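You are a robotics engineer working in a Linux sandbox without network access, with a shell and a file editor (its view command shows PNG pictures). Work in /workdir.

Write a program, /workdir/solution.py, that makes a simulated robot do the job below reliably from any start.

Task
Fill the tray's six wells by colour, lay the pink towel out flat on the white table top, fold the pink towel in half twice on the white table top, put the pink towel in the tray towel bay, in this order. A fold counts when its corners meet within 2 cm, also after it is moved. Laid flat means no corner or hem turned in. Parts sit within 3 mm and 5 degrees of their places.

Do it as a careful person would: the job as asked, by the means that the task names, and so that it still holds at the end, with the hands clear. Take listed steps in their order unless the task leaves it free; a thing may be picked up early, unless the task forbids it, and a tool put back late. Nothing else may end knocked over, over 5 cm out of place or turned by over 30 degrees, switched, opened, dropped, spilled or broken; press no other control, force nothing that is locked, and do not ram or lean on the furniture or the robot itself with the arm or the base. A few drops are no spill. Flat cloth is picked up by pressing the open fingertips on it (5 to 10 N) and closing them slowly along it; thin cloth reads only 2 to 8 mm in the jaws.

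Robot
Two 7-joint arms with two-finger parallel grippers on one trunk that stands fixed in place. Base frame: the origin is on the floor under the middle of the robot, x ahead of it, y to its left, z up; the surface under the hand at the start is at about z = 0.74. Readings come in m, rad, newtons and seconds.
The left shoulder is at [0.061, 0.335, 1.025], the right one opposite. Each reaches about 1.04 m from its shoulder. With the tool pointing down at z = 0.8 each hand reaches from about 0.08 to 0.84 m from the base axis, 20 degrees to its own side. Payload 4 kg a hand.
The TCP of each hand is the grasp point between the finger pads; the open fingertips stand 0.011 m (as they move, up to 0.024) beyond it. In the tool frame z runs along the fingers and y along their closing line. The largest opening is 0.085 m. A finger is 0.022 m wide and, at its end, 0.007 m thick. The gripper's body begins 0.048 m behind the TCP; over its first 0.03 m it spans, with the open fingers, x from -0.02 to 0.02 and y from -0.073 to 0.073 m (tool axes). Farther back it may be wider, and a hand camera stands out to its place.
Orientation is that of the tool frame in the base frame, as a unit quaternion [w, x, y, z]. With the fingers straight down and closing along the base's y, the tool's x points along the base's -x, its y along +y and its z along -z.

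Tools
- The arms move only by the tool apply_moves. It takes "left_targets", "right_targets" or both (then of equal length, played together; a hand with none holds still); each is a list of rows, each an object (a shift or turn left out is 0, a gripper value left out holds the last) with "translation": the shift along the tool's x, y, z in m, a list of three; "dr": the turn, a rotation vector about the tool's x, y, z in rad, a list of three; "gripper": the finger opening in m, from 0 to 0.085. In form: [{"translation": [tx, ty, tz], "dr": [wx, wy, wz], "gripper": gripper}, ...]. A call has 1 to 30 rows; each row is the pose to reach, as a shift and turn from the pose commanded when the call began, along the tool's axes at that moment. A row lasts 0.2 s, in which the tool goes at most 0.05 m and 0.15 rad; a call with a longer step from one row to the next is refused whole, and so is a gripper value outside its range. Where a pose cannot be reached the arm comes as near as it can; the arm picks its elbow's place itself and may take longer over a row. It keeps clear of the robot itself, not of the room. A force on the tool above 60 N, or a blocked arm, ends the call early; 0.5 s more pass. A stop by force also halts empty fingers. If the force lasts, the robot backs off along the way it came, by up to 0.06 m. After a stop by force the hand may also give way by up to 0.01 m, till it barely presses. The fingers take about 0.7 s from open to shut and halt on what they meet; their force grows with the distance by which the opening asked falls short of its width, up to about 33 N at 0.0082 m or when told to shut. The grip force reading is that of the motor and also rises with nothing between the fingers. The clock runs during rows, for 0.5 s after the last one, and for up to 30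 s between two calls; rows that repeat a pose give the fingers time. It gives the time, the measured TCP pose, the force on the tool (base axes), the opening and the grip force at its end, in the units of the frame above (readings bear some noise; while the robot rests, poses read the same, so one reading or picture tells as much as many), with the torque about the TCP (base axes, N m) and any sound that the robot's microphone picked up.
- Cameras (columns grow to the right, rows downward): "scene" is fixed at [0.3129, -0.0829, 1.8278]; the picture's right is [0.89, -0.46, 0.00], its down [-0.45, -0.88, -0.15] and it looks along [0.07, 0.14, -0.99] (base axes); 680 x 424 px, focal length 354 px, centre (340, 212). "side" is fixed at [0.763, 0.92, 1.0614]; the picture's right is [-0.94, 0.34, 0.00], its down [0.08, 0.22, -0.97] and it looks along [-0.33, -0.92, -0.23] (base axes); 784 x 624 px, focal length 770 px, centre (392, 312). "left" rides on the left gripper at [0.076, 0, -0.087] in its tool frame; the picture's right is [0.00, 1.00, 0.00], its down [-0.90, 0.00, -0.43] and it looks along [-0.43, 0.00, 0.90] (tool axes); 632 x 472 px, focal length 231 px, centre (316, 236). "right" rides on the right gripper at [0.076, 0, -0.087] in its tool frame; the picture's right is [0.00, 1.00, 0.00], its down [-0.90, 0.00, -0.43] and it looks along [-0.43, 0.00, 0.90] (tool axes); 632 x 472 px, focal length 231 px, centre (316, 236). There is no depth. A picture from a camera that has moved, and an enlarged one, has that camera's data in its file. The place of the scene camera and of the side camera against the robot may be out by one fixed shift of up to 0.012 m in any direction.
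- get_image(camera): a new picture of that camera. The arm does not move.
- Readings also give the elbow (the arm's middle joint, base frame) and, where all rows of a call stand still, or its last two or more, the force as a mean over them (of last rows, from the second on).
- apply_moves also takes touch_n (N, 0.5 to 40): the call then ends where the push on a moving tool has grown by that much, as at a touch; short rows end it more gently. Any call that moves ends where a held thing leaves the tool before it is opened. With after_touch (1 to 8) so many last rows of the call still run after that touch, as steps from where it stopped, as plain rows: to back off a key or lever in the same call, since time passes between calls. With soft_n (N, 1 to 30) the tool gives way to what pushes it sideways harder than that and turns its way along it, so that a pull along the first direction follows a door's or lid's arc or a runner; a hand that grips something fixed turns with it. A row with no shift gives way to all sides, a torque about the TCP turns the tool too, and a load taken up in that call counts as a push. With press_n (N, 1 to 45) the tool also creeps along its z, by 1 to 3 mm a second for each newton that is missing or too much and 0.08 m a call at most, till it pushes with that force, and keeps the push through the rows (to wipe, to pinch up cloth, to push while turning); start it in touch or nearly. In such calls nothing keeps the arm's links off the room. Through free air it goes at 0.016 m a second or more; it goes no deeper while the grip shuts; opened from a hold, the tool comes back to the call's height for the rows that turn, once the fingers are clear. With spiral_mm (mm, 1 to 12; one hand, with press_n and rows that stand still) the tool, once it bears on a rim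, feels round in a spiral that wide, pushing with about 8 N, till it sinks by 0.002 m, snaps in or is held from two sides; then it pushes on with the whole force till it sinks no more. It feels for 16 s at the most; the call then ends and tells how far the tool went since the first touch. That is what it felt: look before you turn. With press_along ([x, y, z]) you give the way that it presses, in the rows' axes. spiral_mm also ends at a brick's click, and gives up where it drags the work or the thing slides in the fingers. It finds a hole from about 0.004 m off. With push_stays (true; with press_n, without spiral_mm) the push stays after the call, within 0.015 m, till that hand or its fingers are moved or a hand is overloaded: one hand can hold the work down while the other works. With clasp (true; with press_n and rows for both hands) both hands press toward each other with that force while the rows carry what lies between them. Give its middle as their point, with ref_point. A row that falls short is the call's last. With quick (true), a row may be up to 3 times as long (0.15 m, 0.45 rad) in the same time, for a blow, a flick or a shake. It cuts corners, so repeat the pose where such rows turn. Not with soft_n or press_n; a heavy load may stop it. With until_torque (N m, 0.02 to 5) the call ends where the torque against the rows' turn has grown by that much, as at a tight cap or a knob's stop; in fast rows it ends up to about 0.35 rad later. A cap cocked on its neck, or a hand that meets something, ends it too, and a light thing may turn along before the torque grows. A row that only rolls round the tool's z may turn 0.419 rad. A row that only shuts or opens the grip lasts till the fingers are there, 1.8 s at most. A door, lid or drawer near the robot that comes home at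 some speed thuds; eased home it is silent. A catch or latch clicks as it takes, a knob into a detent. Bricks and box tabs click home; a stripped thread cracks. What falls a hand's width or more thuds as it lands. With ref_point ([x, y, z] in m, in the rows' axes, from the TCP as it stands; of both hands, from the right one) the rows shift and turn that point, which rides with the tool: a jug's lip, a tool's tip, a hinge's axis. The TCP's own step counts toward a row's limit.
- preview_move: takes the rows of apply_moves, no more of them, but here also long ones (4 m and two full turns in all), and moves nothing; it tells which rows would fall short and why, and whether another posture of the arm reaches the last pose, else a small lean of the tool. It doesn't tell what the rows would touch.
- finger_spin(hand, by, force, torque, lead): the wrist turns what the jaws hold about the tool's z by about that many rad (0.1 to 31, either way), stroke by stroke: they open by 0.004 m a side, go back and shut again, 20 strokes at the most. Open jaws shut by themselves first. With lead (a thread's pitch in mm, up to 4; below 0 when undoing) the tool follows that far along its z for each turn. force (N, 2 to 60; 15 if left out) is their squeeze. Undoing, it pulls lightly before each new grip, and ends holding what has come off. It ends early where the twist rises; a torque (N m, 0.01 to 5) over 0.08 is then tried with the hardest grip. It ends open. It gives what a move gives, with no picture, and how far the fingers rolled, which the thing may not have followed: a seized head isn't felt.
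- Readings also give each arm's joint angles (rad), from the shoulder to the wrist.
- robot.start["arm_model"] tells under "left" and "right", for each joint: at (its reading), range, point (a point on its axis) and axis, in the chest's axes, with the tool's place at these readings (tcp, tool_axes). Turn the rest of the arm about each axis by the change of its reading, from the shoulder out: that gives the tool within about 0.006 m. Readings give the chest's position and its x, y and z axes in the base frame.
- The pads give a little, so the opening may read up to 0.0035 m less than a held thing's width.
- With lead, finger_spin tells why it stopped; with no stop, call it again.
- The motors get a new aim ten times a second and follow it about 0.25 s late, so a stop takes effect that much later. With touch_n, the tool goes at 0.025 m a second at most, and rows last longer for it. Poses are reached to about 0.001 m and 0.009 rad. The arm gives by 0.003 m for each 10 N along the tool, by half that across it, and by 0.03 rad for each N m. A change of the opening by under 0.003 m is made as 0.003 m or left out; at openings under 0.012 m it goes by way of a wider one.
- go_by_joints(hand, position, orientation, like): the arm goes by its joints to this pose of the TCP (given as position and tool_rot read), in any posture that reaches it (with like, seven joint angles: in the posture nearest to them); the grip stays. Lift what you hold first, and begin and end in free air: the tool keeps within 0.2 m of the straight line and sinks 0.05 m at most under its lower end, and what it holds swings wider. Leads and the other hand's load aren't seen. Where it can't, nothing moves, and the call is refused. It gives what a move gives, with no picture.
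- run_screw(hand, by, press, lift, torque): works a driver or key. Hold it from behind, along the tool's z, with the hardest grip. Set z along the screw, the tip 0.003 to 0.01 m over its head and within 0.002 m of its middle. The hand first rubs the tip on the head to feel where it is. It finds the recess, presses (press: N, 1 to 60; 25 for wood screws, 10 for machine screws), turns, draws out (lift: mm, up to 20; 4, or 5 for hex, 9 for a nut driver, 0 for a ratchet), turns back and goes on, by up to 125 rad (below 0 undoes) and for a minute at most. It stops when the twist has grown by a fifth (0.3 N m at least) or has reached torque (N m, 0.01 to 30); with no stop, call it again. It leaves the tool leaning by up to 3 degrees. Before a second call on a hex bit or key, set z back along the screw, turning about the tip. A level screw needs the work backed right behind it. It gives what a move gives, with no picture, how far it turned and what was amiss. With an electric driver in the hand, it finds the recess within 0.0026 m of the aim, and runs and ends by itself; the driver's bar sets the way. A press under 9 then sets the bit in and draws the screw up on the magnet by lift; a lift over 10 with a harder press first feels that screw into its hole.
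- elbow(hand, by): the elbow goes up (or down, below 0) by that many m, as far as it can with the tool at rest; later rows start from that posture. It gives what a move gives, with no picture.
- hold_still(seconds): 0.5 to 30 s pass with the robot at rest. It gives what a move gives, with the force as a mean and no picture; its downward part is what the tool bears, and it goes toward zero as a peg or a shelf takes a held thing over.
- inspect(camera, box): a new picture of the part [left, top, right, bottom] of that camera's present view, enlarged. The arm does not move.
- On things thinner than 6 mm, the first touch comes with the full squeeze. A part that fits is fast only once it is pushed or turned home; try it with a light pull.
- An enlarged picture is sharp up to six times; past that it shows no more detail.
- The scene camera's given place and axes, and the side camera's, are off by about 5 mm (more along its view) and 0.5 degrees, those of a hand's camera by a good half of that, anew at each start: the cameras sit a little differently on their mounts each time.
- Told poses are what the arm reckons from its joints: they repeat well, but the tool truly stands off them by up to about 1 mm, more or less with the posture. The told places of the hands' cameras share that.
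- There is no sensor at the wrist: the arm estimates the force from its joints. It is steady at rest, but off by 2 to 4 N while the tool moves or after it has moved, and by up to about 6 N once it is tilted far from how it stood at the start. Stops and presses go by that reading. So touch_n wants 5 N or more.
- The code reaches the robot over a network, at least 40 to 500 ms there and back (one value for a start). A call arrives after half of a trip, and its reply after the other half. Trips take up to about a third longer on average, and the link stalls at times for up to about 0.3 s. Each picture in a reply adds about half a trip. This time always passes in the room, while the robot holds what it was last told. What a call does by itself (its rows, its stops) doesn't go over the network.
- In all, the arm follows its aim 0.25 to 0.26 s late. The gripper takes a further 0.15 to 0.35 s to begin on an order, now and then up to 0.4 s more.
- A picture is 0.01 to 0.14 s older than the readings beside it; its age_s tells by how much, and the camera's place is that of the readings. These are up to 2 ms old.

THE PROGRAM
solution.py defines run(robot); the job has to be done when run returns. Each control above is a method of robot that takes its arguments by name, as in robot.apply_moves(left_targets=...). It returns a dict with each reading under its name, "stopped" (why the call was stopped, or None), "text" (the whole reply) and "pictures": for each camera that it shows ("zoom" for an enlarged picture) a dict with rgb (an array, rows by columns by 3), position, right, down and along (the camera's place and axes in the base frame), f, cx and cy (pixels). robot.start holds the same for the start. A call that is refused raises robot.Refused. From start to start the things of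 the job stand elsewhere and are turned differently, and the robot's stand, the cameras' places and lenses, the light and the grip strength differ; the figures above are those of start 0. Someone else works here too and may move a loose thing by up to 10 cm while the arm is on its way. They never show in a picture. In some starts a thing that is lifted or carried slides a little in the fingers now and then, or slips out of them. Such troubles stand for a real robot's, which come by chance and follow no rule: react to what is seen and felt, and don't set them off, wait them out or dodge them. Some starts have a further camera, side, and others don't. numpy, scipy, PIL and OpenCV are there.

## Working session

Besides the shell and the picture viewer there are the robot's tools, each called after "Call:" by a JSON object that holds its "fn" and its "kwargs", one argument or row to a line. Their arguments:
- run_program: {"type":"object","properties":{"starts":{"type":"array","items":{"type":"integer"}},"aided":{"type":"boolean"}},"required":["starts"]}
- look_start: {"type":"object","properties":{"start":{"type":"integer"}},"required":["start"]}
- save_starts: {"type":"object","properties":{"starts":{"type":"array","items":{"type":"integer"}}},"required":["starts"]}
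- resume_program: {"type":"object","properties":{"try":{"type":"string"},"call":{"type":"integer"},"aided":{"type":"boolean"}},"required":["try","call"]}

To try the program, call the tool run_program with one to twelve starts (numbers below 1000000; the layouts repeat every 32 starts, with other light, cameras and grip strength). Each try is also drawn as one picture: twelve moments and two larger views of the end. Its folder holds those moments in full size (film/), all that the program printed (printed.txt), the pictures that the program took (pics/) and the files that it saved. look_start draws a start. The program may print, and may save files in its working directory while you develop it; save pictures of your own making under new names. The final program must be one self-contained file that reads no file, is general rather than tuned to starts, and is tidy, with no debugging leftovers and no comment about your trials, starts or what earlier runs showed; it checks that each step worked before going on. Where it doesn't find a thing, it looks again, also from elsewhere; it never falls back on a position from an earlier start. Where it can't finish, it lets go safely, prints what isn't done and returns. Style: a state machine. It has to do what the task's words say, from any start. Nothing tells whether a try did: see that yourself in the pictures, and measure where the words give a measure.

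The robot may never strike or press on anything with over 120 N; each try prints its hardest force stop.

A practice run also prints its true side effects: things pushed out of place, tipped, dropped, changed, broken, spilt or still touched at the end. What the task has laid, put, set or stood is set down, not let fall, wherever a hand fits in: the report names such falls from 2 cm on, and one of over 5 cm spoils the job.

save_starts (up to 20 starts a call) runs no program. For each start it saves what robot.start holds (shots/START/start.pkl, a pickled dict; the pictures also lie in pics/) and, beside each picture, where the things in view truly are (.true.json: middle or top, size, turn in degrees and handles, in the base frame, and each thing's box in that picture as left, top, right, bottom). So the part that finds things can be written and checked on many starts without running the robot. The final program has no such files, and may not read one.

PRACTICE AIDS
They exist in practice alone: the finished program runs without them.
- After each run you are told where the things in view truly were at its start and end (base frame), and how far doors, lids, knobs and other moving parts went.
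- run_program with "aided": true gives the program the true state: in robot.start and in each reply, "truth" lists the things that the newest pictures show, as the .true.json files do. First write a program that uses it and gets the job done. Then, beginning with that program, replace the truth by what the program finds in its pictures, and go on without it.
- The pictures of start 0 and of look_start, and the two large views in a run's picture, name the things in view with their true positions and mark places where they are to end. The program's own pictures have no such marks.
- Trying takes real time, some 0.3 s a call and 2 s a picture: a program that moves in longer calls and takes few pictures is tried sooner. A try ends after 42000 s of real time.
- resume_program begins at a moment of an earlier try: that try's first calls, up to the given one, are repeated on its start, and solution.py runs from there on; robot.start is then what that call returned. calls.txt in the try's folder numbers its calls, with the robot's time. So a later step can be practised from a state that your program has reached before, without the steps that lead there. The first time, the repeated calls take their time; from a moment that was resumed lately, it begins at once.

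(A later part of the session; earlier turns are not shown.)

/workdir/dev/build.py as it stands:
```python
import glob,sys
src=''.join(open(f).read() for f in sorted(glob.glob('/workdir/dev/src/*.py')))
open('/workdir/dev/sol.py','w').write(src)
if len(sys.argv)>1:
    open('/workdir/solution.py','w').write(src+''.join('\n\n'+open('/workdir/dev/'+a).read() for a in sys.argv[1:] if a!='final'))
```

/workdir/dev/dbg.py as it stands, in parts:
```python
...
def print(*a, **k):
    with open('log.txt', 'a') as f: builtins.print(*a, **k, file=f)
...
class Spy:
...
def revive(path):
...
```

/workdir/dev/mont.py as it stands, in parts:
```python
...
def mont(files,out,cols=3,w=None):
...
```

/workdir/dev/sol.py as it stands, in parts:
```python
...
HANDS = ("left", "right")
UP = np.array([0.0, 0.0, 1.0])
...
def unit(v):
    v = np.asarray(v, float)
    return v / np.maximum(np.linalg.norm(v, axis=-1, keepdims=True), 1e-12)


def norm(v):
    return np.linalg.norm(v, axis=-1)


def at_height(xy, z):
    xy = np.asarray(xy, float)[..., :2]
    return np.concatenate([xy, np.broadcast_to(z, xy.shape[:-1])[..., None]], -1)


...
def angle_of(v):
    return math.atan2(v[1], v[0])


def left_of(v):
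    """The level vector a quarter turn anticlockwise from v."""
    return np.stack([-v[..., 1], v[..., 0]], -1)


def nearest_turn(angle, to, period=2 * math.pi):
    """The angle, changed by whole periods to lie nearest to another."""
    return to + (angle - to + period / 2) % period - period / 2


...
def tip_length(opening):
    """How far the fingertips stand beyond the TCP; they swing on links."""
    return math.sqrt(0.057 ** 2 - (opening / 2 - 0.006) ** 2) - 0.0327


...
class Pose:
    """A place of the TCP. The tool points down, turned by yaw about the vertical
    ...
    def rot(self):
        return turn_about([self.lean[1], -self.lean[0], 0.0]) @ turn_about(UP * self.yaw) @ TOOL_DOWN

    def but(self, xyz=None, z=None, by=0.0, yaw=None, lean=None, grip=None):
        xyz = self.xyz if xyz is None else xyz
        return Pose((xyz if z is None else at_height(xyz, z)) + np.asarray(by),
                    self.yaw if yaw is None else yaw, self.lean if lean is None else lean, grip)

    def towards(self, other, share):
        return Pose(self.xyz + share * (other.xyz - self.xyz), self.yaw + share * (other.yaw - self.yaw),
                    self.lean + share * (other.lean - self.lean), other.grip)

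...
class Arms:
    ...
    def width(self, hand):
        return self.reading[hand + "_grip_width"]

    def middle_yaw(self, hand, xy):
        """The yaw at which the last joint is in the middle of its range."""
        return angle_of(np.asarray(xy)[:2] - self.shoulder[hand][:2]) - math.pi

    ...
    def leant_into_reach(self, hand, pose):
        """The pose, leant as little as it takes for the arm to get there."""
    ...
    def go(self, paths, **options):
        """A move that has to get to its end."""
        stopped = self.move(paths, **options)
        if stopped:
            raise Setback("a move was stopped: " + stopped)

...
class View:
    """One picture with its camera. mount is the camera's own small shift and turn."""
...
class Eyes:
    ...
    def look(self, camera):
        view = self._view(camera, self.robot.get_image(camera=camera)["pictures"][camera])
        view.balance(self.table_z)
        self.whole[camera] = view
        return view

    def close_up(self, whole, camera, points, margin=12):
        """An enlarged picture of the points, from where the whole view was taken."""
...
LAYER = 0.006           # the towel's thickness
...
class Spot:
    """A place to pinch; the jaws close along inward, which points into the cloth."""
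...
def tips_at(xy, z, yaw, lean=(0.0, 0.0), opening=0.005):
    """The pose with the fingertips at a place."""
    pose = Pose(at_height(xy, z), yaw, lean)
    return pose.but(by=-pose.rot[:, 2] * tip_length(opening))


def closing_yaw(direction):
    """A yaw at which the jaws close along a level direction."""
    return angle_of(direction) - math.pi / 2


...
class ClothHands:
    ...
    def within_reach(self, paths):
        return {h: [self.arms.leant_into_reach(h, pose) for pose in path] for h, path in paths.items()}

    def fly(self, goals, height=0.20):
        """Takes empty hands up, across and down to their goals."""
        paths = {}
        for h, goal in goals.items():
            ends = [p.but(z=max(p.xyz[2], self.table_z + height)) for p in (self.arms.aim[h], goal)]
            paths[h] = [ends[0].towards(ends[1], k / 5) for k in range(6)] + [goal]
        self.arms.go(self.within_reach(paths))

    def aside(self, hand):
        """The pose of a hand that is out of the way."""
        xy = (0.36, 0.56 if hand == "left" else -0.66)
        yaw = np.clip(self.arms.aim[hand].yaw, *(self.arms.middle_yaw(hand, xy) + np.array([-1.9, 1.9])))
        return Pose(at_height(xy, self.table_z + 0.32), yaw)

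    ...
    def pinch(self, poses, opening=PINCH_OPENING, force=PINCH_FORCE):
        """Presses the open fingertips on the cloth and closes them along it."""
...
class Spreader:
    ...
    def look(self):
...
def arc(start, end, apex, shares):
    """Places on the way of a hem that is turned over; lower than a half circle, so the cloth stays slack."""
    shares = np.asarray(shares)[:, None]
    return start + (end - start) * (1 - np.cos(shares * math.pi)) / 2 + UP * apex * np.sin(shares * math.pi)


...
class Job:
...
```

```bash
cd /workdir/dev
cat > xg.py <<'E'
SIDES = dict(zip(HANDS, (1, -1)))
IDS = None
def tc():
    ROBOT.get_image(camera='scene'); return np.array(ROBOT.truth['pink towel']['own_corners'])
def ids():
    global IDS
    c = tc(); m = c[:, :2] - c[:, :2].mean(0)
    IDS = {n: int((m @ d).argmax()) for n, d in (('fl', (1, 1)), ('fr', (1, -1)), ('nl', (-1, 1)), ('nr', (-1, -1)))}
def C():
    c = tc(); return {n: c[i] for n, i in IDS.items()}
def show(tag, side=True):
    c = C(); t = ROBOT.truth['pink towel']
    if side:
        try: ROBOT.get_image(camera='side')
        except Exception: pass
    print('SHOW', f'{tag:12s}', ROBOT.n, *[f"{n} {v[0]*1000:.0f} {v[1]*1000:.0f} {v[2]*1000-740:.0f} |" for n, v in c.items()], 'top', round(t['top_z'] * 1000 - 740), 'w', [round(JOB.arms.width(h) * 1000, 1) for h in HANDS])
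    return {n: v[:2] for n, v in c.items()}
def foldC(sign, lean, x_end, offset=0.0, zend=0.025):
    cloth, arms, tz = JOB.cloth, JOB.arms, 0.74
    c = show('flat', False)
    far, near = {'left': c['fl'], 'right': c['fr']}, {'left': c['nl'], 'right': c['nr']}
    to_left = unit(far["left"] - far["right"] + near["left"] - near["right"]); to_far = -left_of(to_left)
    middle = sum(c.values()) / 4
    trail = sign * to_far
    spots = {h: Spot((far[h] + near[h]) / 2 - side * 0.04 * to_left + offset * trail, trail) for h, side in SIDES.items()}
    yaws = {h: nearest_turn(closing_yaw(to_far), arms.middle_yaw(h, middle), math.pi) for h in HANDS}
    take = {h: arms.leant_into_reach(h, tips_at(spots[h].xy, tz + LAYER, yaws[h], opening=0.04)) for h in HANDS}
    cloth.pinch(take); show('pinched')
    d0 = (x_end - middle[0]) * sign
    def at(h, d, z, ln): return tips_at(spots[h].xy + d * trail, tz + z, yaws[h], ln * lean * trail)
    arms.go(cloth.within_reach({h: [at(h, 0, 0.1, 0), at(h, 0.3 * (d0 + 0.14), 0.185, 0), at(h, d0 + 0.15, 0.185, 0.4)] for h in HANDS}), rest=2)
    show('hang')
    arms.go(cloth.within_reach({h: [at(h, d0 + 0.13, 0.14, 0.6), at(h, d0 + 0.04, 0.05, 0.95), at(h, d0 + 0.015, zend + 0.003, 1), at(h, d0, zend, 1)] for h in HANDS}), speed=0.15)
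    show('held')
    arms.go({h: arms.aim[h].but(grip=0.022, by=UP * 0.004) for h in HANDS})
    arms.go(cloth.within_reach({h: [arms.aim[h].but(by=-0.025 * arms.aim[h].rot[:, 2]), at(h, d0 - 0.04, 0.12, 0.4)] for h in HANDS}))
    return show('folded')
def stroke(hand, a, b, z, tag, speed=0.04):
    cloth, arms = JOB.cloth, JOB.arms
    yaw = nearest_turn(angle_of(b - a), arms.middle_yaw(hand, a), math.pi)
    p, q = (arms.leant_into_reach(hand, tips_at(x, 0.74 + z, yaw, opening=0.0)) for x in (a, b))
    cloth.fly({hand: p.but(by=UP * 0.04, grip=0.0)}, 0.1)
    arms.go({hand: p}, speed=0.1)
    arms.go({hand: q}, speed=speed)
    print('   force', arms.reading[hand + '_force'], 'lean', p.lean)
    show(tag + ' held')
    arms.go({hand: q.but(by=UP * 0.04)})
    return show(tag, False)
def begin(robot, path):
    global JOB, ROBOT
    ROBOT = Spy(robot); JOB = Job(ROBOT); revive(path)
E
cat > e30.py <<'E'
def run(robot):
    import glob
    begin(robot, glob.glob('/workdir/runs/030_start18/k05*')[0]); ids()
    c = foldC(-1, 0.52, 0.48)
    X, Y = np.array([1., 0]), np.array([0., 1])
    # top = near corners (now at the far side); push the left one back by its edge
    a = c['nl'] - 0.02 * Y
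    c = stroke('left', a + 0.022 * X, a + (0.011 - 0.012) * X, 0.008, 'push-x L')
    a = c['nr'] - 0.02 * X
    c = stroke('right', a - 0.022 * Y, a - (0.011 - 0.012) * Y, 0.008, 'push+y R')
    for z in (0.012, 0.010, 0.008):
        a = c['nr'] - 0.03 * X + 0.03 * Y
        c = stroke('right', a, a - 0.012 * Y, z, f'drag-y {z}')
    a = c['nr'] - 0.03 * X + 0.03 * Y
    c = stroke('right', a, a - 0.012 * X, 0.010, f'drag-x')
E
python3 build.py dbg.py xg.py e30.py
```

```text
(no output)
```

Call:
{"fn": "resume_program", "kwargs": {
  "try": "030_start18",
  "call": 219,
  "aided": true
}}

```text
start 18: the program ran to its end; ended at 348 s after 61 calls; force stops 0; side effects: none; picture: runs/034_start18/film.png
truly, at the start (base frame, m): green mask cup middle [0.57, 0.319, 0.763], turned -73.0 degrees; orange scrub pot middle [0.599, 0.221, 0.765], turned -73.0 degrees; blue toner flask middle [0.617, 0.027, 0.783], turned -94.0 degrees; black charcoal tub middle [0.512, 0.017, 0.766], turned 38.0 degrees; red balm stick middle [0.565, 0.097, 0.771], turned 84.0 degrees; purple face roller middle [0.81, 0.39, 0.796], turned 39.0 degrees; pink towel middle [0.79, 0.198, 0.759], its own corners [[0.803, 0.211, 0.743], [0.9, 0.153, 0.748], [0.688, 0.125, 0.743], [0.773, 0.325, 0.744]], 36% lying open; white table top top [0.608, -0.256, 0.74], turned 90.0 degrees; tray towel bay top [0.39, 0.225, 0.745], turned 90.0 degrees; roller holder middle [0.648, 0.393, 0.753], turned -90.0 degrees; facial tray middle [0.39, 0.269, 0.752], turned -90.0 degrees
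truly, at the end (base frame, m): green mask cup middle [0.463, 0.373, 0.768], turned -74.0 degrees; orange scrub pot middle [0.402, 0.392, 0.77], turned -44.0 degrees; blue toner flask middle [0.36, 0.35, 0.788], turned -93.0 degrees; black charcoal tub middle [0.305, 0.366, 0.771], turned 68.0 degrees; red balm stick middle [0.341, 0.398, 0.776], turned 144.0 degrees; purple face roller middle [0.411, 0.344, 0.801], turned 0.0 degrees; pink towel middle [0.409, -0.089, 0.747], its own corners [[0.357, -0.253, 0.743], [0.344, -0.252, 0.752], [0.318, 0.062, 0.746], [0.324, 0.064, 0.743]], 52% lying open; white table top top [0.608, -0.256, 0.74], turned 90.0 degrees; tray towel bay top [0.39, 0.224, 0.745], turned 90.0 degrees; facial tray middle [0.39, 0.268, 0.752], turned -90.0 degrees
```

```bash
cd /workdir/runs/034_start18; cut -c1-200 log.txt; ls pics | grep -c side; cat /workdir/dev/show.sh /workdir/dev/mont.py
```

```text
SHOW flat         2 fl 644 74 6 | fr 649 -237 9 | nl 331 64 3 | nr 339 -253 7 | top 10 w [40.4, 40.0]
[ 302.0] pinched {'left': 0.0044, 'right': 0.0044}
SHOW pinched      9 fl 628 74 6 | fr 634 -241 10 | nl 352 66 3 | nr 358 -250 7 | top 20 w [4.4, 4.4]
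SHOW hang         12 fl 335 66 39 | fr 334 -248 39 | nl 327 62 41 | nr 314 -244 40 | top 196 w [4.0, 4.0]
SHOW held         15 fl 347 66 3 | fr 354 -252 3 | nl 340 63 5 | nr 342 -251 12 | top 36 w [4.0, 4.0]
SHOW folded       19 fl 348 66 3 | fr 354 -252 3 | nl 341 63 5 | nr 342 -250 12 | top 31 w [22.0, 22.0]
   force [2.0, -2.2, 0.5] lean [ 0.0145 -0.0138]
SHOW push-x L held 24 fl 325 65 3 | fr 357 -253 3 | nl 318 63 9 | nr 344 -252 12 | top 31 w [0.0, 22.0]
SHOW push-x L     26 fl 324 64 3 | fr 357 -253 3 | nl 318 62 6 | nr 344 -252 12 | top 31 w [0.0, 22.0]
   force [1.7, -1.2, -0.1] lean [0.0195 0.0045]
SHOW push+y R held 31 fl 324 64 3 | fr 357 -253 3 | nl 318 62 6 | nr 344 -252 12 | top 31 w [0.0, 0.0]
SHOW push+y R     33 fl 324 64 3 | fr 357 -253 3 | nl 318 62 6 | nr 344 -252 12 | top 31 w [0.0, 0.0]
   force [1.0, 1.8, 0.0] lean [0.0183 0.0082]
SHOW drag-y 0.012 held 38 fl 324 64 3 | fr 357 -253 3 | nl 318 62 6 | nr 344 -252 12 | top 31 w [0.0, 0.0]
SHOW drag-y 0.012 40 fl 324 64 3 | fr 357 -253 3 | nl 318 62 6 | nr 344 -252 12 | top 31 w [0.0, 0.0]
   force [1.3, 0.7, 1.7] lean [0.0183 0.0082]
SHOW drag-y 0.01 held 45 fl 324 64 3 | fr 357 -253 3 | nl 318 62 6 | nr 344 -252 12 | top 31 w [0.0, 0.0]
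SHOW drag-y 0.01  47 fl 324 64 3 | fr 357 -253 3 | nl 318 62 6 | nr 344 -252 12 | top 31 w [0.0, 0.0]
   force [1.1, 0.2, 0.6] lean [0.0183 0.0082]
SHOW drag-y 0.008 held 52 fl 324 64 3 | fr 357 -253 3 | nl 318 62 6 | nr 344 -252 12 | top 31 w [0.0, 0.0]
SHOW drag-y 0.008 54 fl 324 64 3 | fr 357 -253 3 | nl 318 62 6 | nr 344 -252 12 | top 31 w [0.0, 0.0]
   force [2.0, 2.0, 0.4] lean [0.0183 0.0082]
SHOW drag-x held  59 fl 324 64 3 | fr 357 -253 3 | nl 318 62 6 | nr 344 -252 12 | top 31 w [0.0, 0.0]
SHOW drag-x       61 fl 324 64 3 | fr 357 -253 3 | nl 318 62 6 | nr 344 -252 12 | top 31 w [0.0, 0.0]
20
cd /workdir/runs; d=$(ls -d [0-9]*_start* | sort | tail -1); echo $d $(date +%T); cut -c1-170 $d/log.txt | grep -v "${1:- own }"; tail -1 $d/calls.txt; python3 ../dev/mont.py ../dev/m1.png 4 400 $(ls $d/s*.png | tail -n +${2:-2})
import sys,cv2,numpy as np
def mont(files,out,cols=3,w=None):
    ims=[cv2.imread(f) for f in files]
    if w: ims=[cv2.resize(i,(w,int(i.shape[0]*w/i.shape[1])),interpolation=cv2.INTER_AREA if w<i.shape[1] else cv2.INTER_CUBIC) for i in ims]
    H=max(i.shape[0] for i in ims);W=max(i.shape[1] for i in ims)
    rows=(len(ims)+cols-1)//cols
    M=np.zeros((H*rows,W*cols,3),np.uint8)
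    for k,i in enumerate(ims):
        y,x=k//cols*H,k%cols*W
        M[y:y+i.shape[0],x:x+i.shape[1]]=i
        cv2.putText(M,files[k][-28:],(x+3,y+12),0,0.4,(0,255,255),1)
    cv2.imwrite(out,M)
if __name__=='__main__':
    mont(sys.argv[4:],sys.argv[1],int(sys.argv[2]),int(sys.argv[3]) or None)
```

```bash
cd /workdir/dev; cat > e30.py <<'E'
def run(robot):
    import glob
    begin(robot, glob.glob('/workdir/runs/030_start18/k05*')[0]); ids()
    c = foldC(-1, 0.52, 0.48, offset=0.005)
    X, Y = np.array([1., 0]), np.array([0., 1])
    a = c['nl'] - 0.02 * Y
    c = stroke('left', a - 0.022 * X, a - (0.011 - 0.012) * X, 0.008, 'push+x L')
    a = c['nr'] + 0.02 * X
    c = stroke('right', a - 0.022 * Y, a - (0.011 - 0.012) * Y, 0.008, 'push+y R')
    for z in (0.013, 0.0115, 0.010):
        a = c['nr'] + 0.03 * X + 0.03 * Y
        c = stroke('right', a, a - 0.012 * Y, z, f'drag-y {z}')
    a = c['nr'] + 0.02 * Y
    c = stroke('right', a - 0.022 * X, a - (0.011 - 0.012) * X, 0.008, 'push+x R')
E
python3 build.py dbg.py xg.py e30.py; cd ../runs/034_start18/pics; ls *side.png | head -8; python3 ../../../dev/mont.py ../../../dev/m1.png 3 600 $(ls *side.png | head -6)
```

```text
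266_side.png
269_side.png
272_side.png
276_side.png
281_side.png
288_side.png
295_side.png
302_side.png
```

Call:
{"fn": "resume_program", "kwargs": {
  "try": "030_start18",
  "call": 219,
  "aided": true
}}

```text
start 18: the program ran to its end; ended at 352 s after 62 calls; force stops 0; side effects: none; picture: runs/035_start18/film.png
truly, at the start (base frame, m): green mask cup middle [0.57, 0.319, 0.763], turned -73.0 degrees; orange scrub pot middle [0.599, 0.221, 0.765], turned -73.0 degrees; blue toner flask middle [0.617, 0.027, 0.783], turned -94.0 degrees; black charcoal tub middle [0.512, 0.017, 0.766], turned 38.0 degrees; red balm stick middle [0.565, 0.097, 0.771], turned 84.0 degrees; purple face roller middle [0.81, 0.39, 0.796], turned 39.0 degrees; pink towel middle [0.79, 0.198, 0.759], its own corners [[0.803, 0.211, 0.743], [0.9, 0.153, 0.748], [0.688, 0.125, 0.743], [0.773, 0.325, 0.744]], 36% lying open; white table top top [0.608, -0.256, 0.74], turned 90.0 degrees; tray towel bay top [0.39, 0.225, 0.745], turned 90.0 degrees; roller holder middle [0.648, 0.393, 0.753], turned -90.0 degrees; facial tray middle [0.39, 0.269, 0.752], turned -90.0 degrees
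truly, at the end (base frame, m): green mask cup middle [0.463, 0.373, 0.768], turned -74.0 degrees; orange scrub pot middle [0.402, 0.392, 0.77], turned -44.0 degrees; blue toner flask middle [0.36, 0.35, 0.788], turned -93.0 degrees; black charcoal tub middle [0.305, 0.366, 0.771], turned 68.0 degrees; red balm stick middle [0.341, 0.398, 0.776], turned 144.0 degrees; purple face roller middle [0.411, 0.344, 0.801], turned 0.0 degrees; pink towel middle [0.413, -0.093, 0.747], its own corners [[0.354, -0.255, 0.743], [0.341, -0.255, 0.75], [0.332, 0.061, 0.745], [0.338, 0.063, 0.743]], 50% lying open; white table top top [0.608, -0.256, 0.74], turned 90.0 degrees; tray towel bay top [0.39, 0.224, 0.745], turned 90.0 degrees; facial tray middle [0.39, 0.268, 0.752], turned -90.0 degrees
```

View /workdir/dev/m1.png

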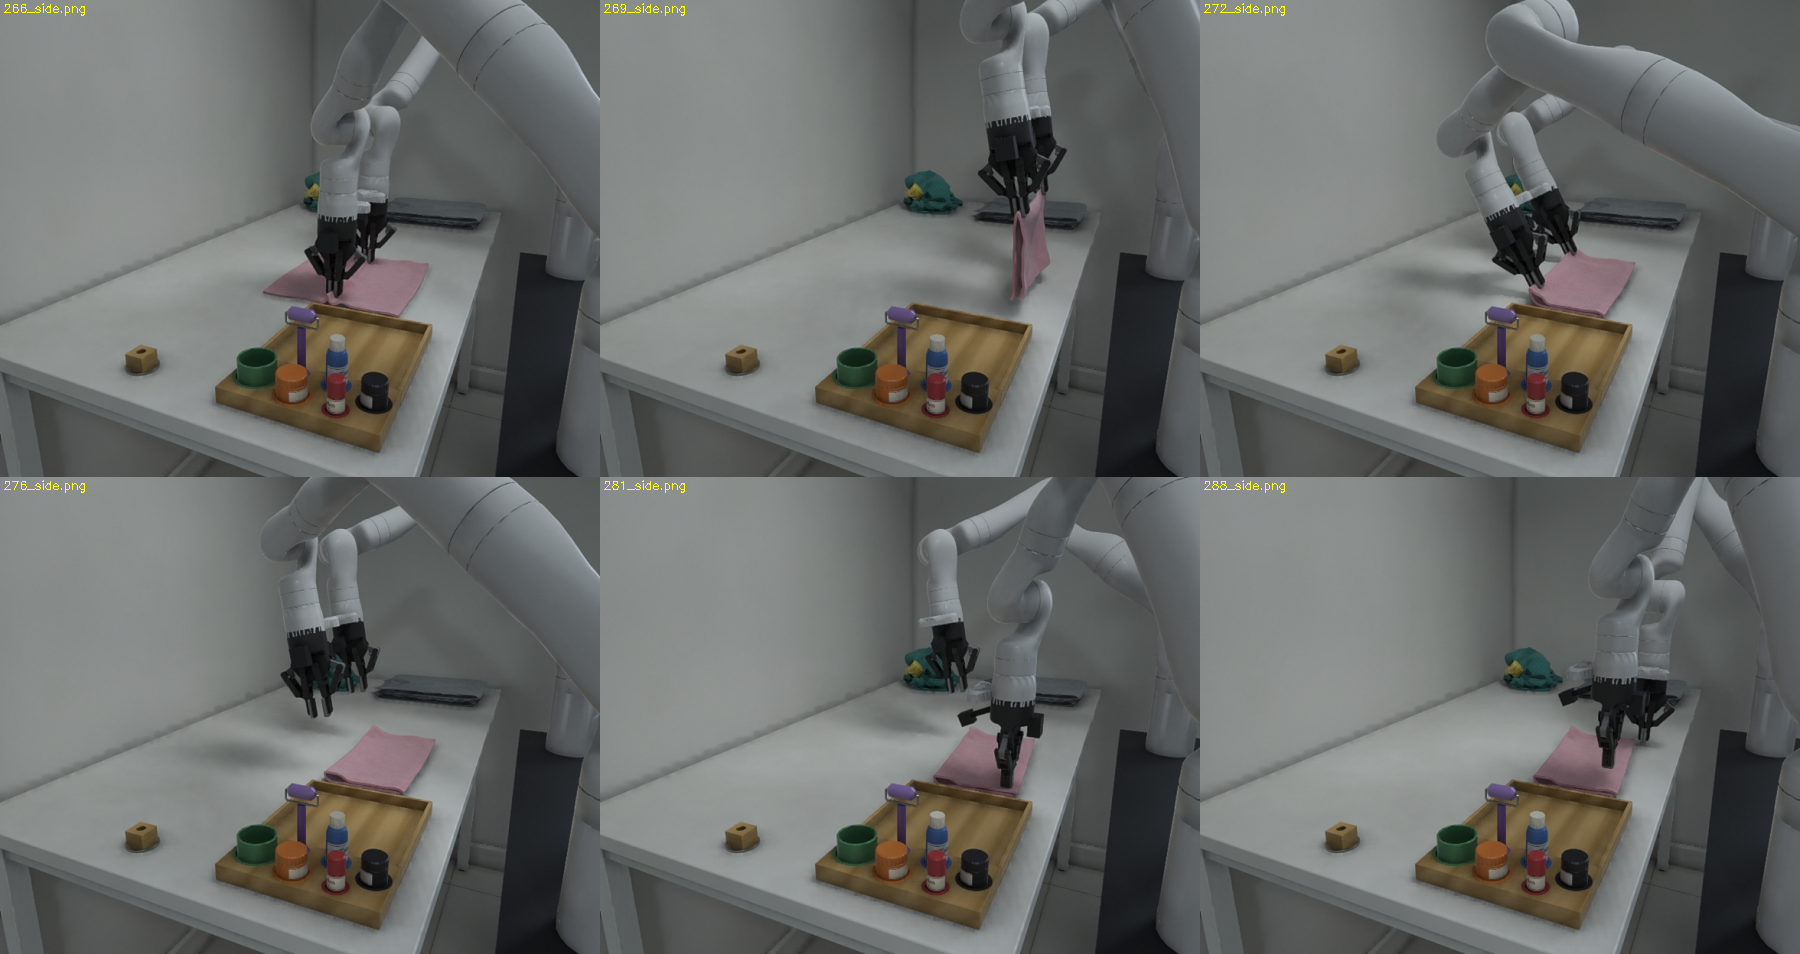

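```bash
cd /workdir/runs/035_start18; cut -c1-200 log.txt
```

```text
SHOW flat         2 fl 644 74 6 | fr 649 -237 9 | nl 331 64 3 | nr 339 -253 7 | top 10 w [40.4, 40.0]
[ 304.2] pinched {'left': 0.0044, 'right': 0.004}
SHOW pinched      10 fl 629 72 6 | fr 633 -243 10 | nl 349 65 3 | nr 354 -251 7 | top 25 w [4.4, 4.0]
SHOW hang         13 fl 329 62 37 | fr 332 -252 43 | nl 313 59 43 | nr 303 -253 45 | top 198 w [4.0, 4.0]
SHOW held         16 fl 341 66 3 | fr 353 -252 3 | nl 332 64 5 | nr 341 -252 11 | top 41 w [4.0, 4.0]
SHOW folded       20 fl 341 66 3 | fr 353 -252 3 | nl 332 64 5 | nr 341 -252 11 | top 37 w [22.0, 22.0]
   force [-0.6, -1.2, -0.9] lean [ 0.0131 -0.0151]
SHOW push+x L held 25 fl 341 65 3 | fr 353 -252 3 | nl 349 63 10 | nr 340 -251 11 | top 37 w [0.0, 22.0]
SHOW push+x L     27 fl 340 65 3 | fr 353 -252 3 | nl 334 63 6 | nr 340 -252 11 | top 37 w [0.0, 22.0]
   force [0.7, -0.9, -0.5] lean [0.0196 0.004 ]
SHOW push+y R held 32 fl 340 65 3 | fr 353 -250 3 | nl 334 63 6 | nr 342 -240 12 | top 36 w [0.0, 0.0]
SHOW push+y R     34 fl 340 65 3 | fr 353 -251 3 | nl 334 63 6 | nr 340 -252 12 | top 37 w [0.0, 0.0]
   force [-0.3, 0.8, -0.4] lean [0.0188 0.0069]
SHOW drag-y 0.013 held 39 fl 340 65 3 | fr 353 -251 3 | nl 334 63 6 | nr 340 -252 12 | top 37 w [0.0, 0.0]
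SHOW drag-y 0.013 41 fl 340 65 3 | fr 353 -251 3 | nl 334 63 6 | nr 340 -252 12 | top 37 w [0.0, 0.0]
   force [0.5, 0.7, 0.5] lean [0.0188 0.0069]
SHOW drag-y 0.0115 held 46 fl 340 65 3 | fr 353 -252 3 | nl 334 63 6 | nr 339 -253 12 | top 37 w [0.0, 0.0]
SHOW drag-y 0.0115 48 fl 340 65 3 | fr 353 -252 3 | nl 334 63 6 | nr 340 -252 12 | top 37 w [0.0, 0.0]
   force [2.0, 0.4, -0.7] lean [0.0188 0.0069]
SHOW drag-y 0.01 held 53 fl 338 63 3 | fr 353 -256 3 | nl 332 61 5 | nr 340 -256 12 | top 35 w [0.0, 0.0]
SHOW drag-y 0.01  55 fl 338 63 3 | fr 353 -255 3 | nl 332 61 5 | nr 340 -256 12 | top 35 w [0.0, 0.0]
   force [0.5, -0.7, 0.6] lean [0.0187 0.0072]
SHOW push+x R held 60 fl 338 63 3 | fr 358 -255 5 | nl 332 61 5 | nr 348 -254 7 | top 35 w [0.0, 0.0]
SHOW push+x R     62 fl 338 63 3 | fr 354 -255 3 | nl 332 61 5 | nr 341 -255 10 | top 35 w [0.0, 0.0]
```

```bash
cd /workdir/dev
cd ../runs; grep -H "RESULT" 033_start*/log.txt | sed -e 's/array//g; s/033_//; s/log.txt:RESULT//' | cut -c1-190 | sort -k2,2 -s | grep -v "C.. held"; grep -n "" 034_start18/calls.txt | sed -n '219,241p' | cut -c1-100
```

```text
start3/ A0 held l: over -33.8 s  18.6 dz  11 r: over -50.1 s   1.9 dz  43 top 0.787 [([ 0.01, -0.01]), ([0.02, 0.  ])]
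start3/ A0 l: over  33.2 s  19.4 dz   0 r: over  -1.5 s  11.9 dz   9 top 0.758 ([0.0036, 0.0029], [16, 12], [[0.0, 0.0], [0.0, 0.0]])
start6/ A0 held l: over -29.9 s  20.8 dz  28 r: over -53.0 s  -0.2 dz  20 top 0.787 [([ 0.02, -0.02]), ([0.02, 0.01])]
start6/ A0 l: over -48.7 s  15.0 dz  11 r: over -65.3 s   5.3 dz  12 top 0.766 ([0.0036, 0.004], [21, 20], [[1.0, 0.0], [0.0, 0.0]])
start7/ A0 held l: over -32.8 s  12.5 dz  27 r: over -50.9 s   7.8 dz  28 top 0.785 [([ 0.01, -0.01]), ([0.02, 0.  ])]
start7/ A0 l: over  39.4 s  22.4 dz   0 r: over   1.2 s  13.0 dz   9 top 0.758 ([0.0043, 0.0043], [11, 20], [[0.0, 1.0], [0.0, 0.0]])
start0/ A45 held l: over -40.3 s   7.5 dz  15 r: over -57.0 s  -1.2 dz  24 top 0.783 [([ 0.82, -0.04]), ([ 0.82, -0.02])]
start0/ A45 l: over  19.5 s  12.8 dz   3 r: over -11.5 s  12.6 dz  12 top 0.759 ([0.0041, 0.0035], [20, 15], [[0.0, 0.0], [-1.0, 0.0]])
start3/ A45 held l: over -35.1 s  13.7 dz  26 r: over -45.1 s   6.6 dz  34 top 0.781 [([ 0.81, -0.03]), ([ 0.74, -0.01])]
start3/ A45 l: over  16.9 s  14.2 dz  10 r: over  -3.0 s   5.0 dz   4 top 0.759 ([0.0043, 0.0036], [17, 31], [[0.0, 0.0], [0.0, 0.0]])
start5/ A45 held l: over -42.0 s   9.1 dz  23 r: over -55.0 s   1.2 dz  24 top 0.781 [([ 0.82, -0.01]), ([ 0.78, -0.01])]
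start5/ A45 l: over -63.0 s   9.2 dz  12 r: over -93.0 s   6.3 dz  11 top 0.763 ([0.0038, 0.0029], [17, 26], [[0.0, 0.0], [0.0, 0.0]])
start6/ A45 held l: over -26.0 s  15.1 dz  30 r: over -51.0 s   6.2 dz  26 top 0.777 [([ 0.82, -0.01]), ([ 0.74, -0.01])]
start6/ A45 l: over  22.1 s  17.9 dz  -2 r: over  -6.0 s  12.0 dz   4 top 0.758 ([0.004, 0.0044], [14, 20], [[-1.0, 0.0], [0.0, 0.0]])
start8/ A45 held l: over -35.5 s  12.6 dz  26 r: over -56.0 s   0.5 dz  21 top 0.784 [([0.81, 0.02]), ([0.74, 0.03])]
start8/ A45 l: over   9.4 s   9.6 dz  14 r: over   0.0 s   0.0 dz   8 top 0.759 ([0.0039, 0.0039], [17, 18], [[0.0, 1.0], [0.0, 0.0]])
start0/ C30 l: over  15.0 s  -0.1 dz   9 r: over  11.0 s  -1.1 dz   7 top 0.77 [0.0041, 0.0041]
start10/ C30 l: over  15.8 s -10.9 dz   9 r: over  10.0 s  -0.3 dz   7 top 0.766 [0.0039, 0.0039]
start3/ C30 l: over  11.1 s  -1.5 dz   3 r: over  10.9 s   2.5 dz   8 top 0.772 [0.004, 0.004]
start6/ C30 l: over   7.9 s   2.4 dz   3 r: over  12.0 s   0.6 dz   4 top 0.772 [0.0044, 0.0044]
start8/ C30 l: over  18.0 s   0.8 dz  -1 r: over  12.0 s   0.8 dz   2 top 0.772 [0.0044, 0.0039]
start0/ C55 l: over  10.9 s  10.1 dz   8 r: over   0.9 s  11.0 dz   8 top 0.763 [0.0041, 0.0041]
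start1/ C55 l: over  17.9 s  -4.4 dz   0 r: over  15.0 s  -1.3 dz   0 top 0.773 [0.0042, 0.0042]
start11/ C55 l: over  23.7 s   8.8 dz   0 r: over  23.0 s   0.7 dz   0 top 0.773 [0.0041, 0.0043]
start3/ C55 l: over  19.0 s   2.2 dz   6 r: over  14.0 s   0.1 dz  15 top 0.76 [0.006, 0.0048]
start6/ C55 l: over  11.0 s  -0.9 dz   9 r: over  19.0 s  -0.8 dz   0 top 0.759 [0.0044, 0.006]
start7/ C55 l: over  10.0 s   7.0 dz   1 r: over   9.0 s   4.0 dz   4 top 0.761 [0.0041, 0.0043]
start8/ C55 l: over  13.4 s  12.6 dz   2 r: over  25.7 s  23.2 dz  15 top 0.768 [0.0039, 0.006]
219:219 288.5 s get_image
220:220 289.3 s get_image
221:221 289.5 s get_image
222:222 294.7 s apply_moves
223:223 296.6 s apply_moves
224:224 297.8 s apply_moves
225:225 299.4 s apply_moves
226:226 302.0 s apply_moves
227:227 302.1 s get_image
228:228 302.2 s get_image
229:229 305.0 s apply_moves
230:230 305.1 s get_image
231:231 305.3 s get_image
232:232 307.9 s apply_moves
233:233 308.0 s get_image
234:234 308.1 s get_image
235:235 309.5 s apply_moves
236:236 310.9 s apply_moves
237:237 311.0 s get_image
238:238 311.1 s get_image
239:239 315.7 s apply_moves
240:240 316.7 s apply_moves
241:241 317.9 s apply_moves
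```

```bash
cd /workdir/dev; cat >> xg.py <<'E'
NS = 0
def snap(tag, cam='side', at=None, half=0.13):
    global NS
    NS += 1
    whole = JOB.eyes.look(cam) if cam in HANDS else View(ROBOT.get_image(camera=cam)['pictures'][cam], np.ones(3) * 200)
    at = np.array(ROBOT.truth['pink towel']['centre']) if at is None else at
    JOB.eyes.mount.setdefault(cam, np.zeros(6))
    v = JOB.eyes.close_up(whole, cam, at + half * np.array([[1, 0, 0], [-1, 0, 0], [0, 1, 0], [0, -1, 0], [0, 0, .5]]), 0)
    im = np.clip(v.raw * (190 / np.percentile(v.raw, 80)), 0, 255).astype(np.uint8)
    cv2.imwrite(f's{NS:02d}_{tag}.png', im[..., ::-1])
def spread(c):
    return {a + b: round(1000 * norm(c[a] - c[b])) for a, b in itertools.combinations(c, 2)}
def strip_ids():
    global IDS
    c = tc(); o = np.argsort(c[:, 1]); r, l = (sorted(p, key=lambda i: c[i, 2]) for p in (o[:2], o[2:]))
    IDS = dict(Bl=l[0], Tl=l[1], Br=r[0], Tr=r[1])
def watch(xy):
    pose = Pose((xy[0] - 0.085, xy[1], 0.80), -2 * math.pi + 0.0)
    JOB.cloth.fly({'left': pose.but(grip=0.085)}, 0.15)
def fold2(inset=0.030, side=0.050, opening=0.044, apex=0.125, lean=0.96, zend=0.035, landing=0.047, hold=False, look=True):
    cloth, arms, tz = JOB.cloth, JOB.arms, 0.74
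    c = show('strip', False)
    left, right = (c['Bl'] + c['Tl']) / 2, (c['Br'] + c['Tr']) / 2
    to_left = unit(left - right); to_far = -left_of(to_left)
    start = left - inset * to_left + side * to_far
    yaw = nearest_turn(closing_yaw(to_left), arms.middle_yaw("right", (left + right) / 2), math.pi)
    take = arms.leant_into_reach("right", tips_at(start, tz + 2 * LAYER, yaw, opening=opening))
    top = tips_at(start - 0.125 * to_left, tz + apex, yaw)
    cloth.fly({"left": cloth.aside("left"), "right": top.but(grip=opening)})
    cloth.pinch({"right": take}, opening); show('pinched', False)
    now = arms.aim["right"]
    rise = arc(now.xyz, at_height(2 * top.xyz - now.xyz, now.xyz[2]), top.xyz[2] - now.xyz[2], np.arange(1, 7) / 12)
    arms.go(cloth.within_reach({"right": [now.towards(top, k / 6).but(xyz=xyz) for k, xyz in enumerate(rise, 1)]}), speed=0.2, rest=1)
    c = show('top', False); snap('top')
    stack = (c['Br'] + c['Tr']) / 2
    end = at_height(stack + side * to_far + landing * to_left, tz + zend)
    tips = top.xyz - UP * tip_length(0.005)
    fall = arc(at_height(2 * tips - end, end[2]), end, tips[2] - end[2], np.arange(7, 13) / 12)
    arms.go({"right": [tips_at(xyz, xyz[2], yaw, min(1.0, k / 5) * lean * to_left) for k, xyz in enumerate(fall, 1)]}, speed=0.2)
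    show('held', False); print('   tips', end); snap('held')
    if hold:
        p = tips_at(stack + 0.03 * to_far + (landing + hold) * to_left, tz + 0.024, nearest_turn(closing_yaw(to_far), arms.middle_yaw('left', stack), math.pi), -0.2 * to_left, 0.03)
        cloth.fly({'left': p.but(by=UP * 0.04, grip=0.03)}, 0.15)
        arms.go({'left': p}, speed=0.05); show('pressed', False); print(arms.reading['left_force']); snap('pressed')
    elif look:
        watch(stack + 0.13 * to_left); snap('heldL', 'left', at_height(stack + 0.08 * to_left, 0.75), 0.1)
    arms.go({"right": arms.aim["right"].but(by=UP * 0.004, grip=0.030)})
    now = arms.aim["right"]
    arms.go({"right": [now.but(by=-0.05 * now.rot[:, 2]), tips_at(end[:2] - 0.2 * to_left, tz + 0.18, yaw)]})
    c = show('open', False); print(spread(c))
    if hold:
        arms.go({'left': p.but(by=UP * 0.05)}, speed=0.05)
        c = show('free', False); print(spread(c))
    if look:
        watch(stack + 0.13 * to_left); snap('openL', 'left', at_height(stack + 0.08 * to_left, 0.75), 0.1)
    snap('end')
    return c
E
cat > e31.py <<'E'
def run(robot):
    import glob
    begin(robot, glob.glob('/workdir/runs/030_start18/k05*')[0]); strip_ids()
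    fold2()
E
python3 build.py dbg.py xg.py e31.py; cat > sh.sh <<'E'
cd /workdir/runs; d=$(ls -d [0-9]*_start* | sort | tail -1); echo $d; cut -c1-170 $d/log.txt; python3 ../dev/mont.py ../dev/m1.png ${1:-3} ${2:-560} $(ls $d/s*.png)
E
```

```text
(no output)
```

Call:
{"fn": "resume_program", "kwargs": {
  "try": "034_start18",
  "call": 238,
  "aided": true
}}

```text
start 18: the program ran to its end; ended at 342 s after 27 calls; force stops 0; side effects: none; picture: runs/036_start18/film.png
truly, at the start (base frame, m): green mask cup middle [0.57, 0.319, 0.763], turned -73.0 degrees; orange scrub pot middle [0.599, 0.221, 0.765], turned -73.0 degrees; blue toner flask middle [0.617, 0.027, 0.783], turned -94.0 degrees; black charcoal tub middle [0.512, 0.017, 0.766], turned 38.0 degrees; red balm stick middle [0.565, 0.097, 0.771], turned 84.0 degrees; purple face roller middle [0.81, 0.39, 0.796], turned 39.0 degrees; pink towel middle [0.79, 0.198, 0.759], its own corners [[0.803, 0.211, 0.743], [0.9, 0.153, 0.748], [0.688, 0.125, 0.743], [0.773, 0.325, 0.744]], 36% lying open; white table top top [0.608, -0.256, 0.74], turned 90.0 degrees; tray towel bay top [0.39, 0.225, 0.745], turned 90.0 degrees; roller holder middle [0.648, 0.393, 0.753], turned -90.0 degrees; facial tray middle [0.39, 0.269, 0.752], turned -90.0 degrees
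truly, at the end (base frame, m): green mask cup middle [0.463, 0.373, 0.768], turned -74.0 degrees; orange scrub pot middle [0.402, 0.392, 0.77], turned -44.0 degrees; blue toner flask middle [0.36, 0.35, 0.788], turned -93.0 degrees; black charcoal tub middle [0.305, 0.366, 0.771], turned 68.0 degrees; red balm stick middle [0.341, 0.398, 0.776], turned 144.0 degrees; purple face roller middle [0.411, 0.344, 0.801], turned 0.0 degrees; pink towel middle [0.417, -0.161, 0.756], its own corners [[0.351, -0.234, 0.743], [0.339, -0.233, 0.752], [0.338, -0.185, 0.772], [0.342, -0.171, 0.767]], 25% lying open; white table top top [0.608, -0.256, 0.74], turned 90.0 degrees; tray towel bay top [0.39, 0.224, 0.745], turned 90.0 degrees; facial tray middle [0.39, 0.268, 0.752], turned -90.0 degrees; folded grey t-shirt middle [0.462, -0.79, 0.769], turned -89.0 degrees; folded grey t-shirt middle [0.479, -0.785, 0.749], turned -91.0 degrees
```

```bash
bash /workdir/dev/sh.sh
```

```text
036_start18
SHOW strip        2 Bl 348 66 3 | Tl 341 63 5 | Br 354 -252 3 | Tr 342 -250 12 | top 31 w [22.0, 22.0]
[ 325.0] pinched {'right': 0.01}
SHOW pinched      8 Bl 350 57 3 | Tl 354 62 11 | Br 351 -234 3 | Tr 339 -233 12 | top 31 w [22.0, 10.0]
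SHOW top          10 Bl 349 -85 101 | Tl 351 -71 121 | Br 351 -235 3 | Tr 339 -233 12 | top 140 w [22.0, 9.2]
SHOW held         14 Bl 349 -163 27 | Tl 352 -174 46 | Br 351 -234 3 | Tr 339 -232 12 | top 67 w [22.0, 8.0]
   tips [ 0.3945 -0.1864  0.775 ]
SHOW open         22 Bl 342 -171 27 | Tl 338 -185 32 | Br 351 -234 3 | Tr 339 -233 12 | top 58 w [84.8, 30.0]
{'BlTl': 15, 'BlBr': 64, 'BlTr': 62, 'TlBr': 51, 'TlTr': 48, 'BrTr': 12}
```

View /workdir/dev/m1.png

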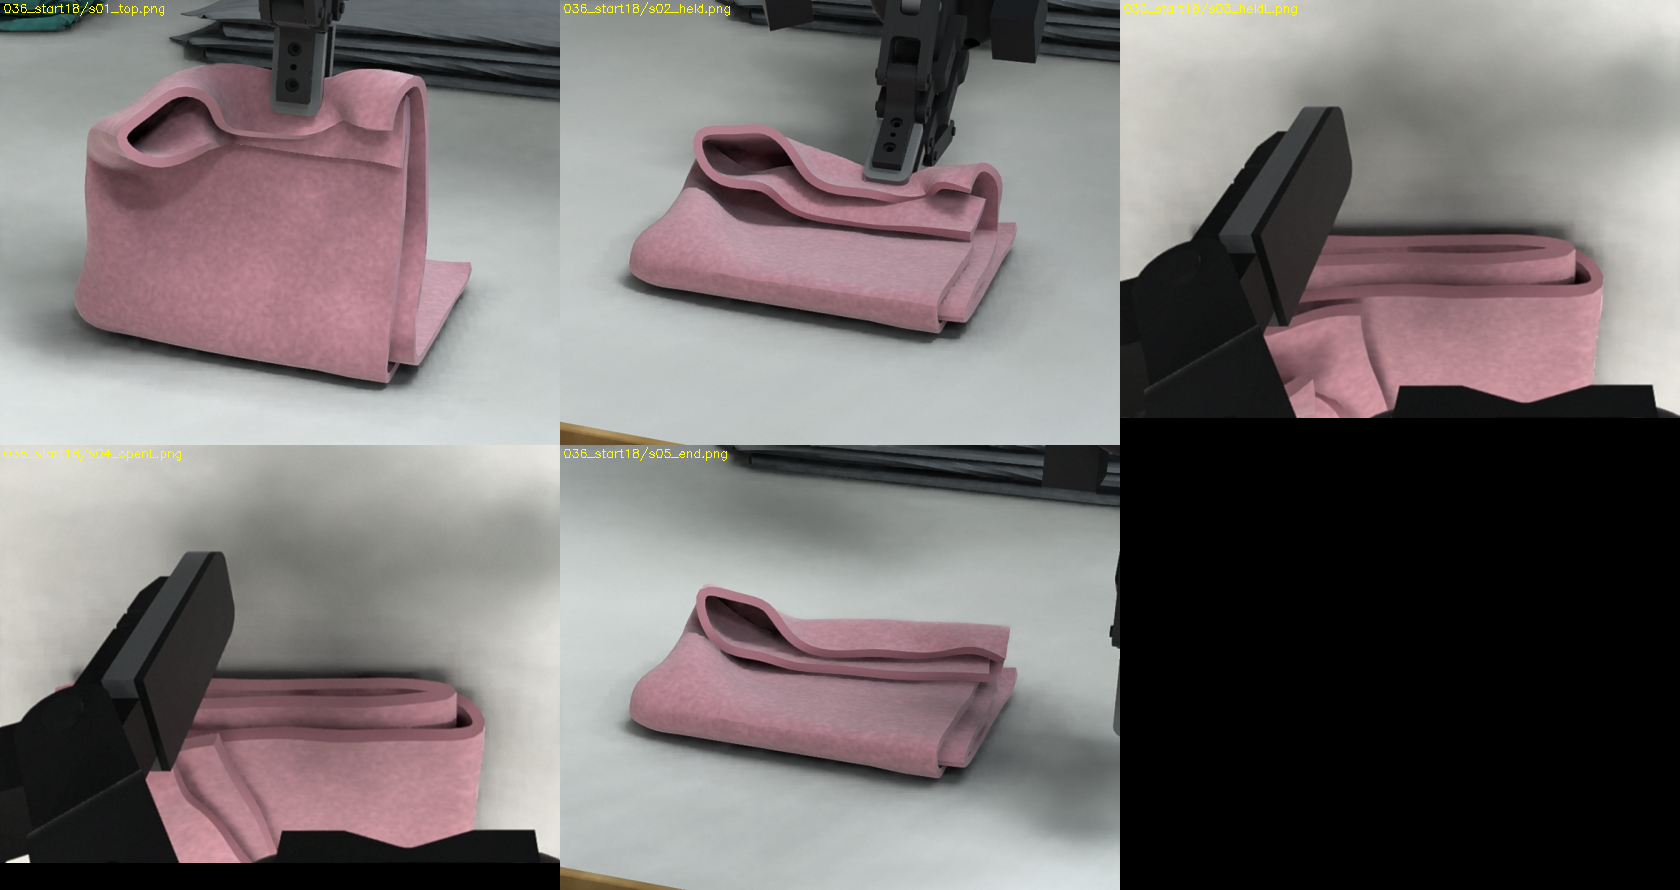

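```bash
cd /workdir/dev; cat >> xg.py <<'E'
def rel(c, trail):
    ref = min(c, key=lambda k: C()[k][2]) if 0 else 'Br'
    return ' '.join(f"{k} ({(v - c[ref]) @ trail * 1000:.0f},{(v - c[ref]) @ left_of(trail) * 1000:.0f})" for k, v in c.items()) + ' max %d' % max(spread(c).values())
def hang2(hand='right', side=0.06, opening=0.044, phi=1.57, offset=0.0, lean_end=0.85, d0=-0.03, force=7, zend=0.03):
    cloth, arms, tz = JOB.cloth, JOB.arms, 0.74
    c = show('strip', False)
    left, right = (c['Bl'] + c['Tl']) / 2, (c['Br'] + c['Tr']) / 2
    to_left = unit(left - right); middle = np.array(ROBOT.truth['pink towel']['centre'][:2])
    to_roll = left_of(to_left) * np.sign((middle - left) @ left_of(to_left))
    trail = to_left if hand == 'right' else -to_left
    start = (left + right) / 2 + side * to_roll + offset * trail
    yaw = nearest_turn(closing_yaw(to_left), arms.middle_yaw(hand, start), math.pi)
    take = arms.leant_into_reach(hand, tips_at(start, tz + 2 * LAYER, yaw, opening=opening))
    other = HANDS[hand == 'left']
    cloth.fly({other: cloth.aside(other)})
    cloth.pinch({hand: take}, opening, force); show('pinched', False); snap('pinched')
    def at(d, z, ln): return tips_at(start + (d0 + d) * trail, tz + z, yaw, ln * trail)
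    arms.go(cloth.within_reach({hand: [at(-d0, 0.1, 0), at(-d0, 0.185, 0)]}), rest=2)
    show('hang0', False); snap('hang0', at=at_height(start, 0.83))
    arms.go({hand: at(0.17, 0.175, phi)}, rest=3)
    show('hang', False); snap('hang', at=at_height(start + 0.17 * trail, 0.83))
    arms.go({hand: [at(0.16, 0.14, phi), at(0.09, 0.10, phi), at(0.06, 0.085, phi)]}, speed=0.12)
    print('   ', rel(show('down', False), trail)); snap('down')
    arms.go({hand: [at(0.02, 0.05, (phi + lean_end) / 2), at(0, zend, lean_end)]}, speed=0.12)
    print('   ', rel(show('held', False), trail)); snap('held')
    arms.go({hand: arms.aim[hand].but(grip=0.03, by=UP * 0.004)})
    arms.go({hand: [arms.aim[hand].but(by=-0.03 * arms.aim[hand].rot[:, 2]), at(-0.06, 0.14, 0.3)]})
    c = show('folded', False); print('   ', rel(c, trail)); snap('end')
    return c
E
cat > e31.py <<'E'
def run(robot):
    import glob
    begin(robot, glob.glob('/workdir/runs/030_start18/k05*')[0]); strip_ids()
    hang2(d0=-0.1)
E
python3 build.py dbg.py xg.py e31.py
```

```text
(no output)
```

Call:
{"fn": "resume_program", "kwargs": {
  "try": "034_start18",
  "call": 238,
  "aided": true
}}

```text
start 18: the program ran to its end; ended at 341 s after 31 calls; force stops 0; side effects: none; picture: runs/037_start18/film.png
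truly, at the start (base frame, m): green mask cup middle [0.57, 0.319, 0.763], turned -73.0 degrees; orange scrub pot middle [0.599, 0.221, 0.765], turned -73.0 degrees; blue toner flask middle [0.617, 0.027, 0.783], turned -94.0 degrees; black charcoal tub middle [0.512, 0.017, 0.766], turned 38.0 degrees; red balm stick middle [0.565, 0.097, 0.771], turned 84.0 degrees; purple face roller middle [0.81, 0.39, 0.796], turned 39.0 degrees; pink towel middle [0.79, 0.198, 0.759], its own corners [[0.803, 0.211, 0.743], [0.9, 0.153, 0.748], [0.688, 0.125, 0.743], [0.773, 0.325, 0.744]], 36% lying open; white table top top [0.608, -0.256, 0.74], turned 90.0 degrees; tray towel bay top [0.39, 0.225, 0.745], turned 90.0 degrees; roller holder middle [0.648, 0.393, 0.753], turned -90.0 degrees; facial tray middle [0.39, 0.269, 0.752], turned -90.0 degrees
truly, at the end (base frame, m): green mask cup middle [0.463, 0.373, 0.768], turned -74.0 degrees; orange scrub pot middle [0.402, 0.392, 0.77], turned -44.0 degrees; blue toner flask middle [0.36, 0.35, 0.788], turned -93.0 degrees; black charcoal tub middle [0.305, 0.366, 0.771], turned 68.0 degrees; red balm stick middle [0.341, 0.398, 0.776], turned 144.0 degrees; purple face roller middle [0.411, 0.344, 0.801], turned 0.0 degrees; pink towel middle [0.413, -0.13, 0.753], its own corners [[0.343, -0.055, 0.748], [0.337, -0.062, 0.743], [0.326, -0.073, 0.748], [0.34, -0.051, 0.754]], 27% lying open; white table top top [0.608, -0.256, 0.74], turned 90.0 degrees; tray towel bay top [0.39, 0.224, 0.745], turned 90.0 degrees; facial tray middle [0.39, 0.268, 0.752], turned -90.0 degrees
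```

```bash
bash /workdir/dev/sh.sh 3 480
```

```text
037_start18
SHOW strip        2 Bl 348 66 3 | Tl 341 63 5 | Br 354 -252 3 | Tr 342 -250 12 | top 31 w [22.0, 22.0]
[ 325.5] pinched {'right': 0.0088}
SHOW pinched      8 Bl 337 44 3 | Tl 332 38 5 | Br 354 -236 3 | Tr 342 -235 12 | top 36 w [22.0, 8.8]
SHOW hang0        12 Bl 343 -85 35 | Tl 325 -70 58 | Br 348 -104 34 | Tr 342 -120 43 | top 200 w [22.0, 8.8]
SHOW hang         16 Bl 348 -2 35 | Tl 333 1 63 | Br 361 -23 27 | Tr 365 -43 24 | top 188 w [22.0, 6.8]
SHOW down         20 Bl 345 -23 14 | Tl 332 -45 8 | Br 348 -26 8 | Tr 343 -35 3 | top 96 w [22.0, 6.8]
    Bl (3,3) Tl (-19,16) Br (0,0) Tr (-9,5) max 26
SHOW held         24 Bl 340 -51 14 | Tl 326 -73 9 | Br 343 -54 8 | Tr 337 -62 3 | top 51 w [22.0, 6.4]
    Bl (3,3) Tl (-19,17) Br (0,0) Tr (-8,6) max 26
SHOW folded       29 Bl 340 -51 14 | Tl 326 -73 8 | Br 343 -55 8 | Tr 337 -62 3 | top 55 w [22.0, 30.4]
    Bl (4,3) Tl (-18,17) Br (0,0) Tr (-7,6) max 26
```

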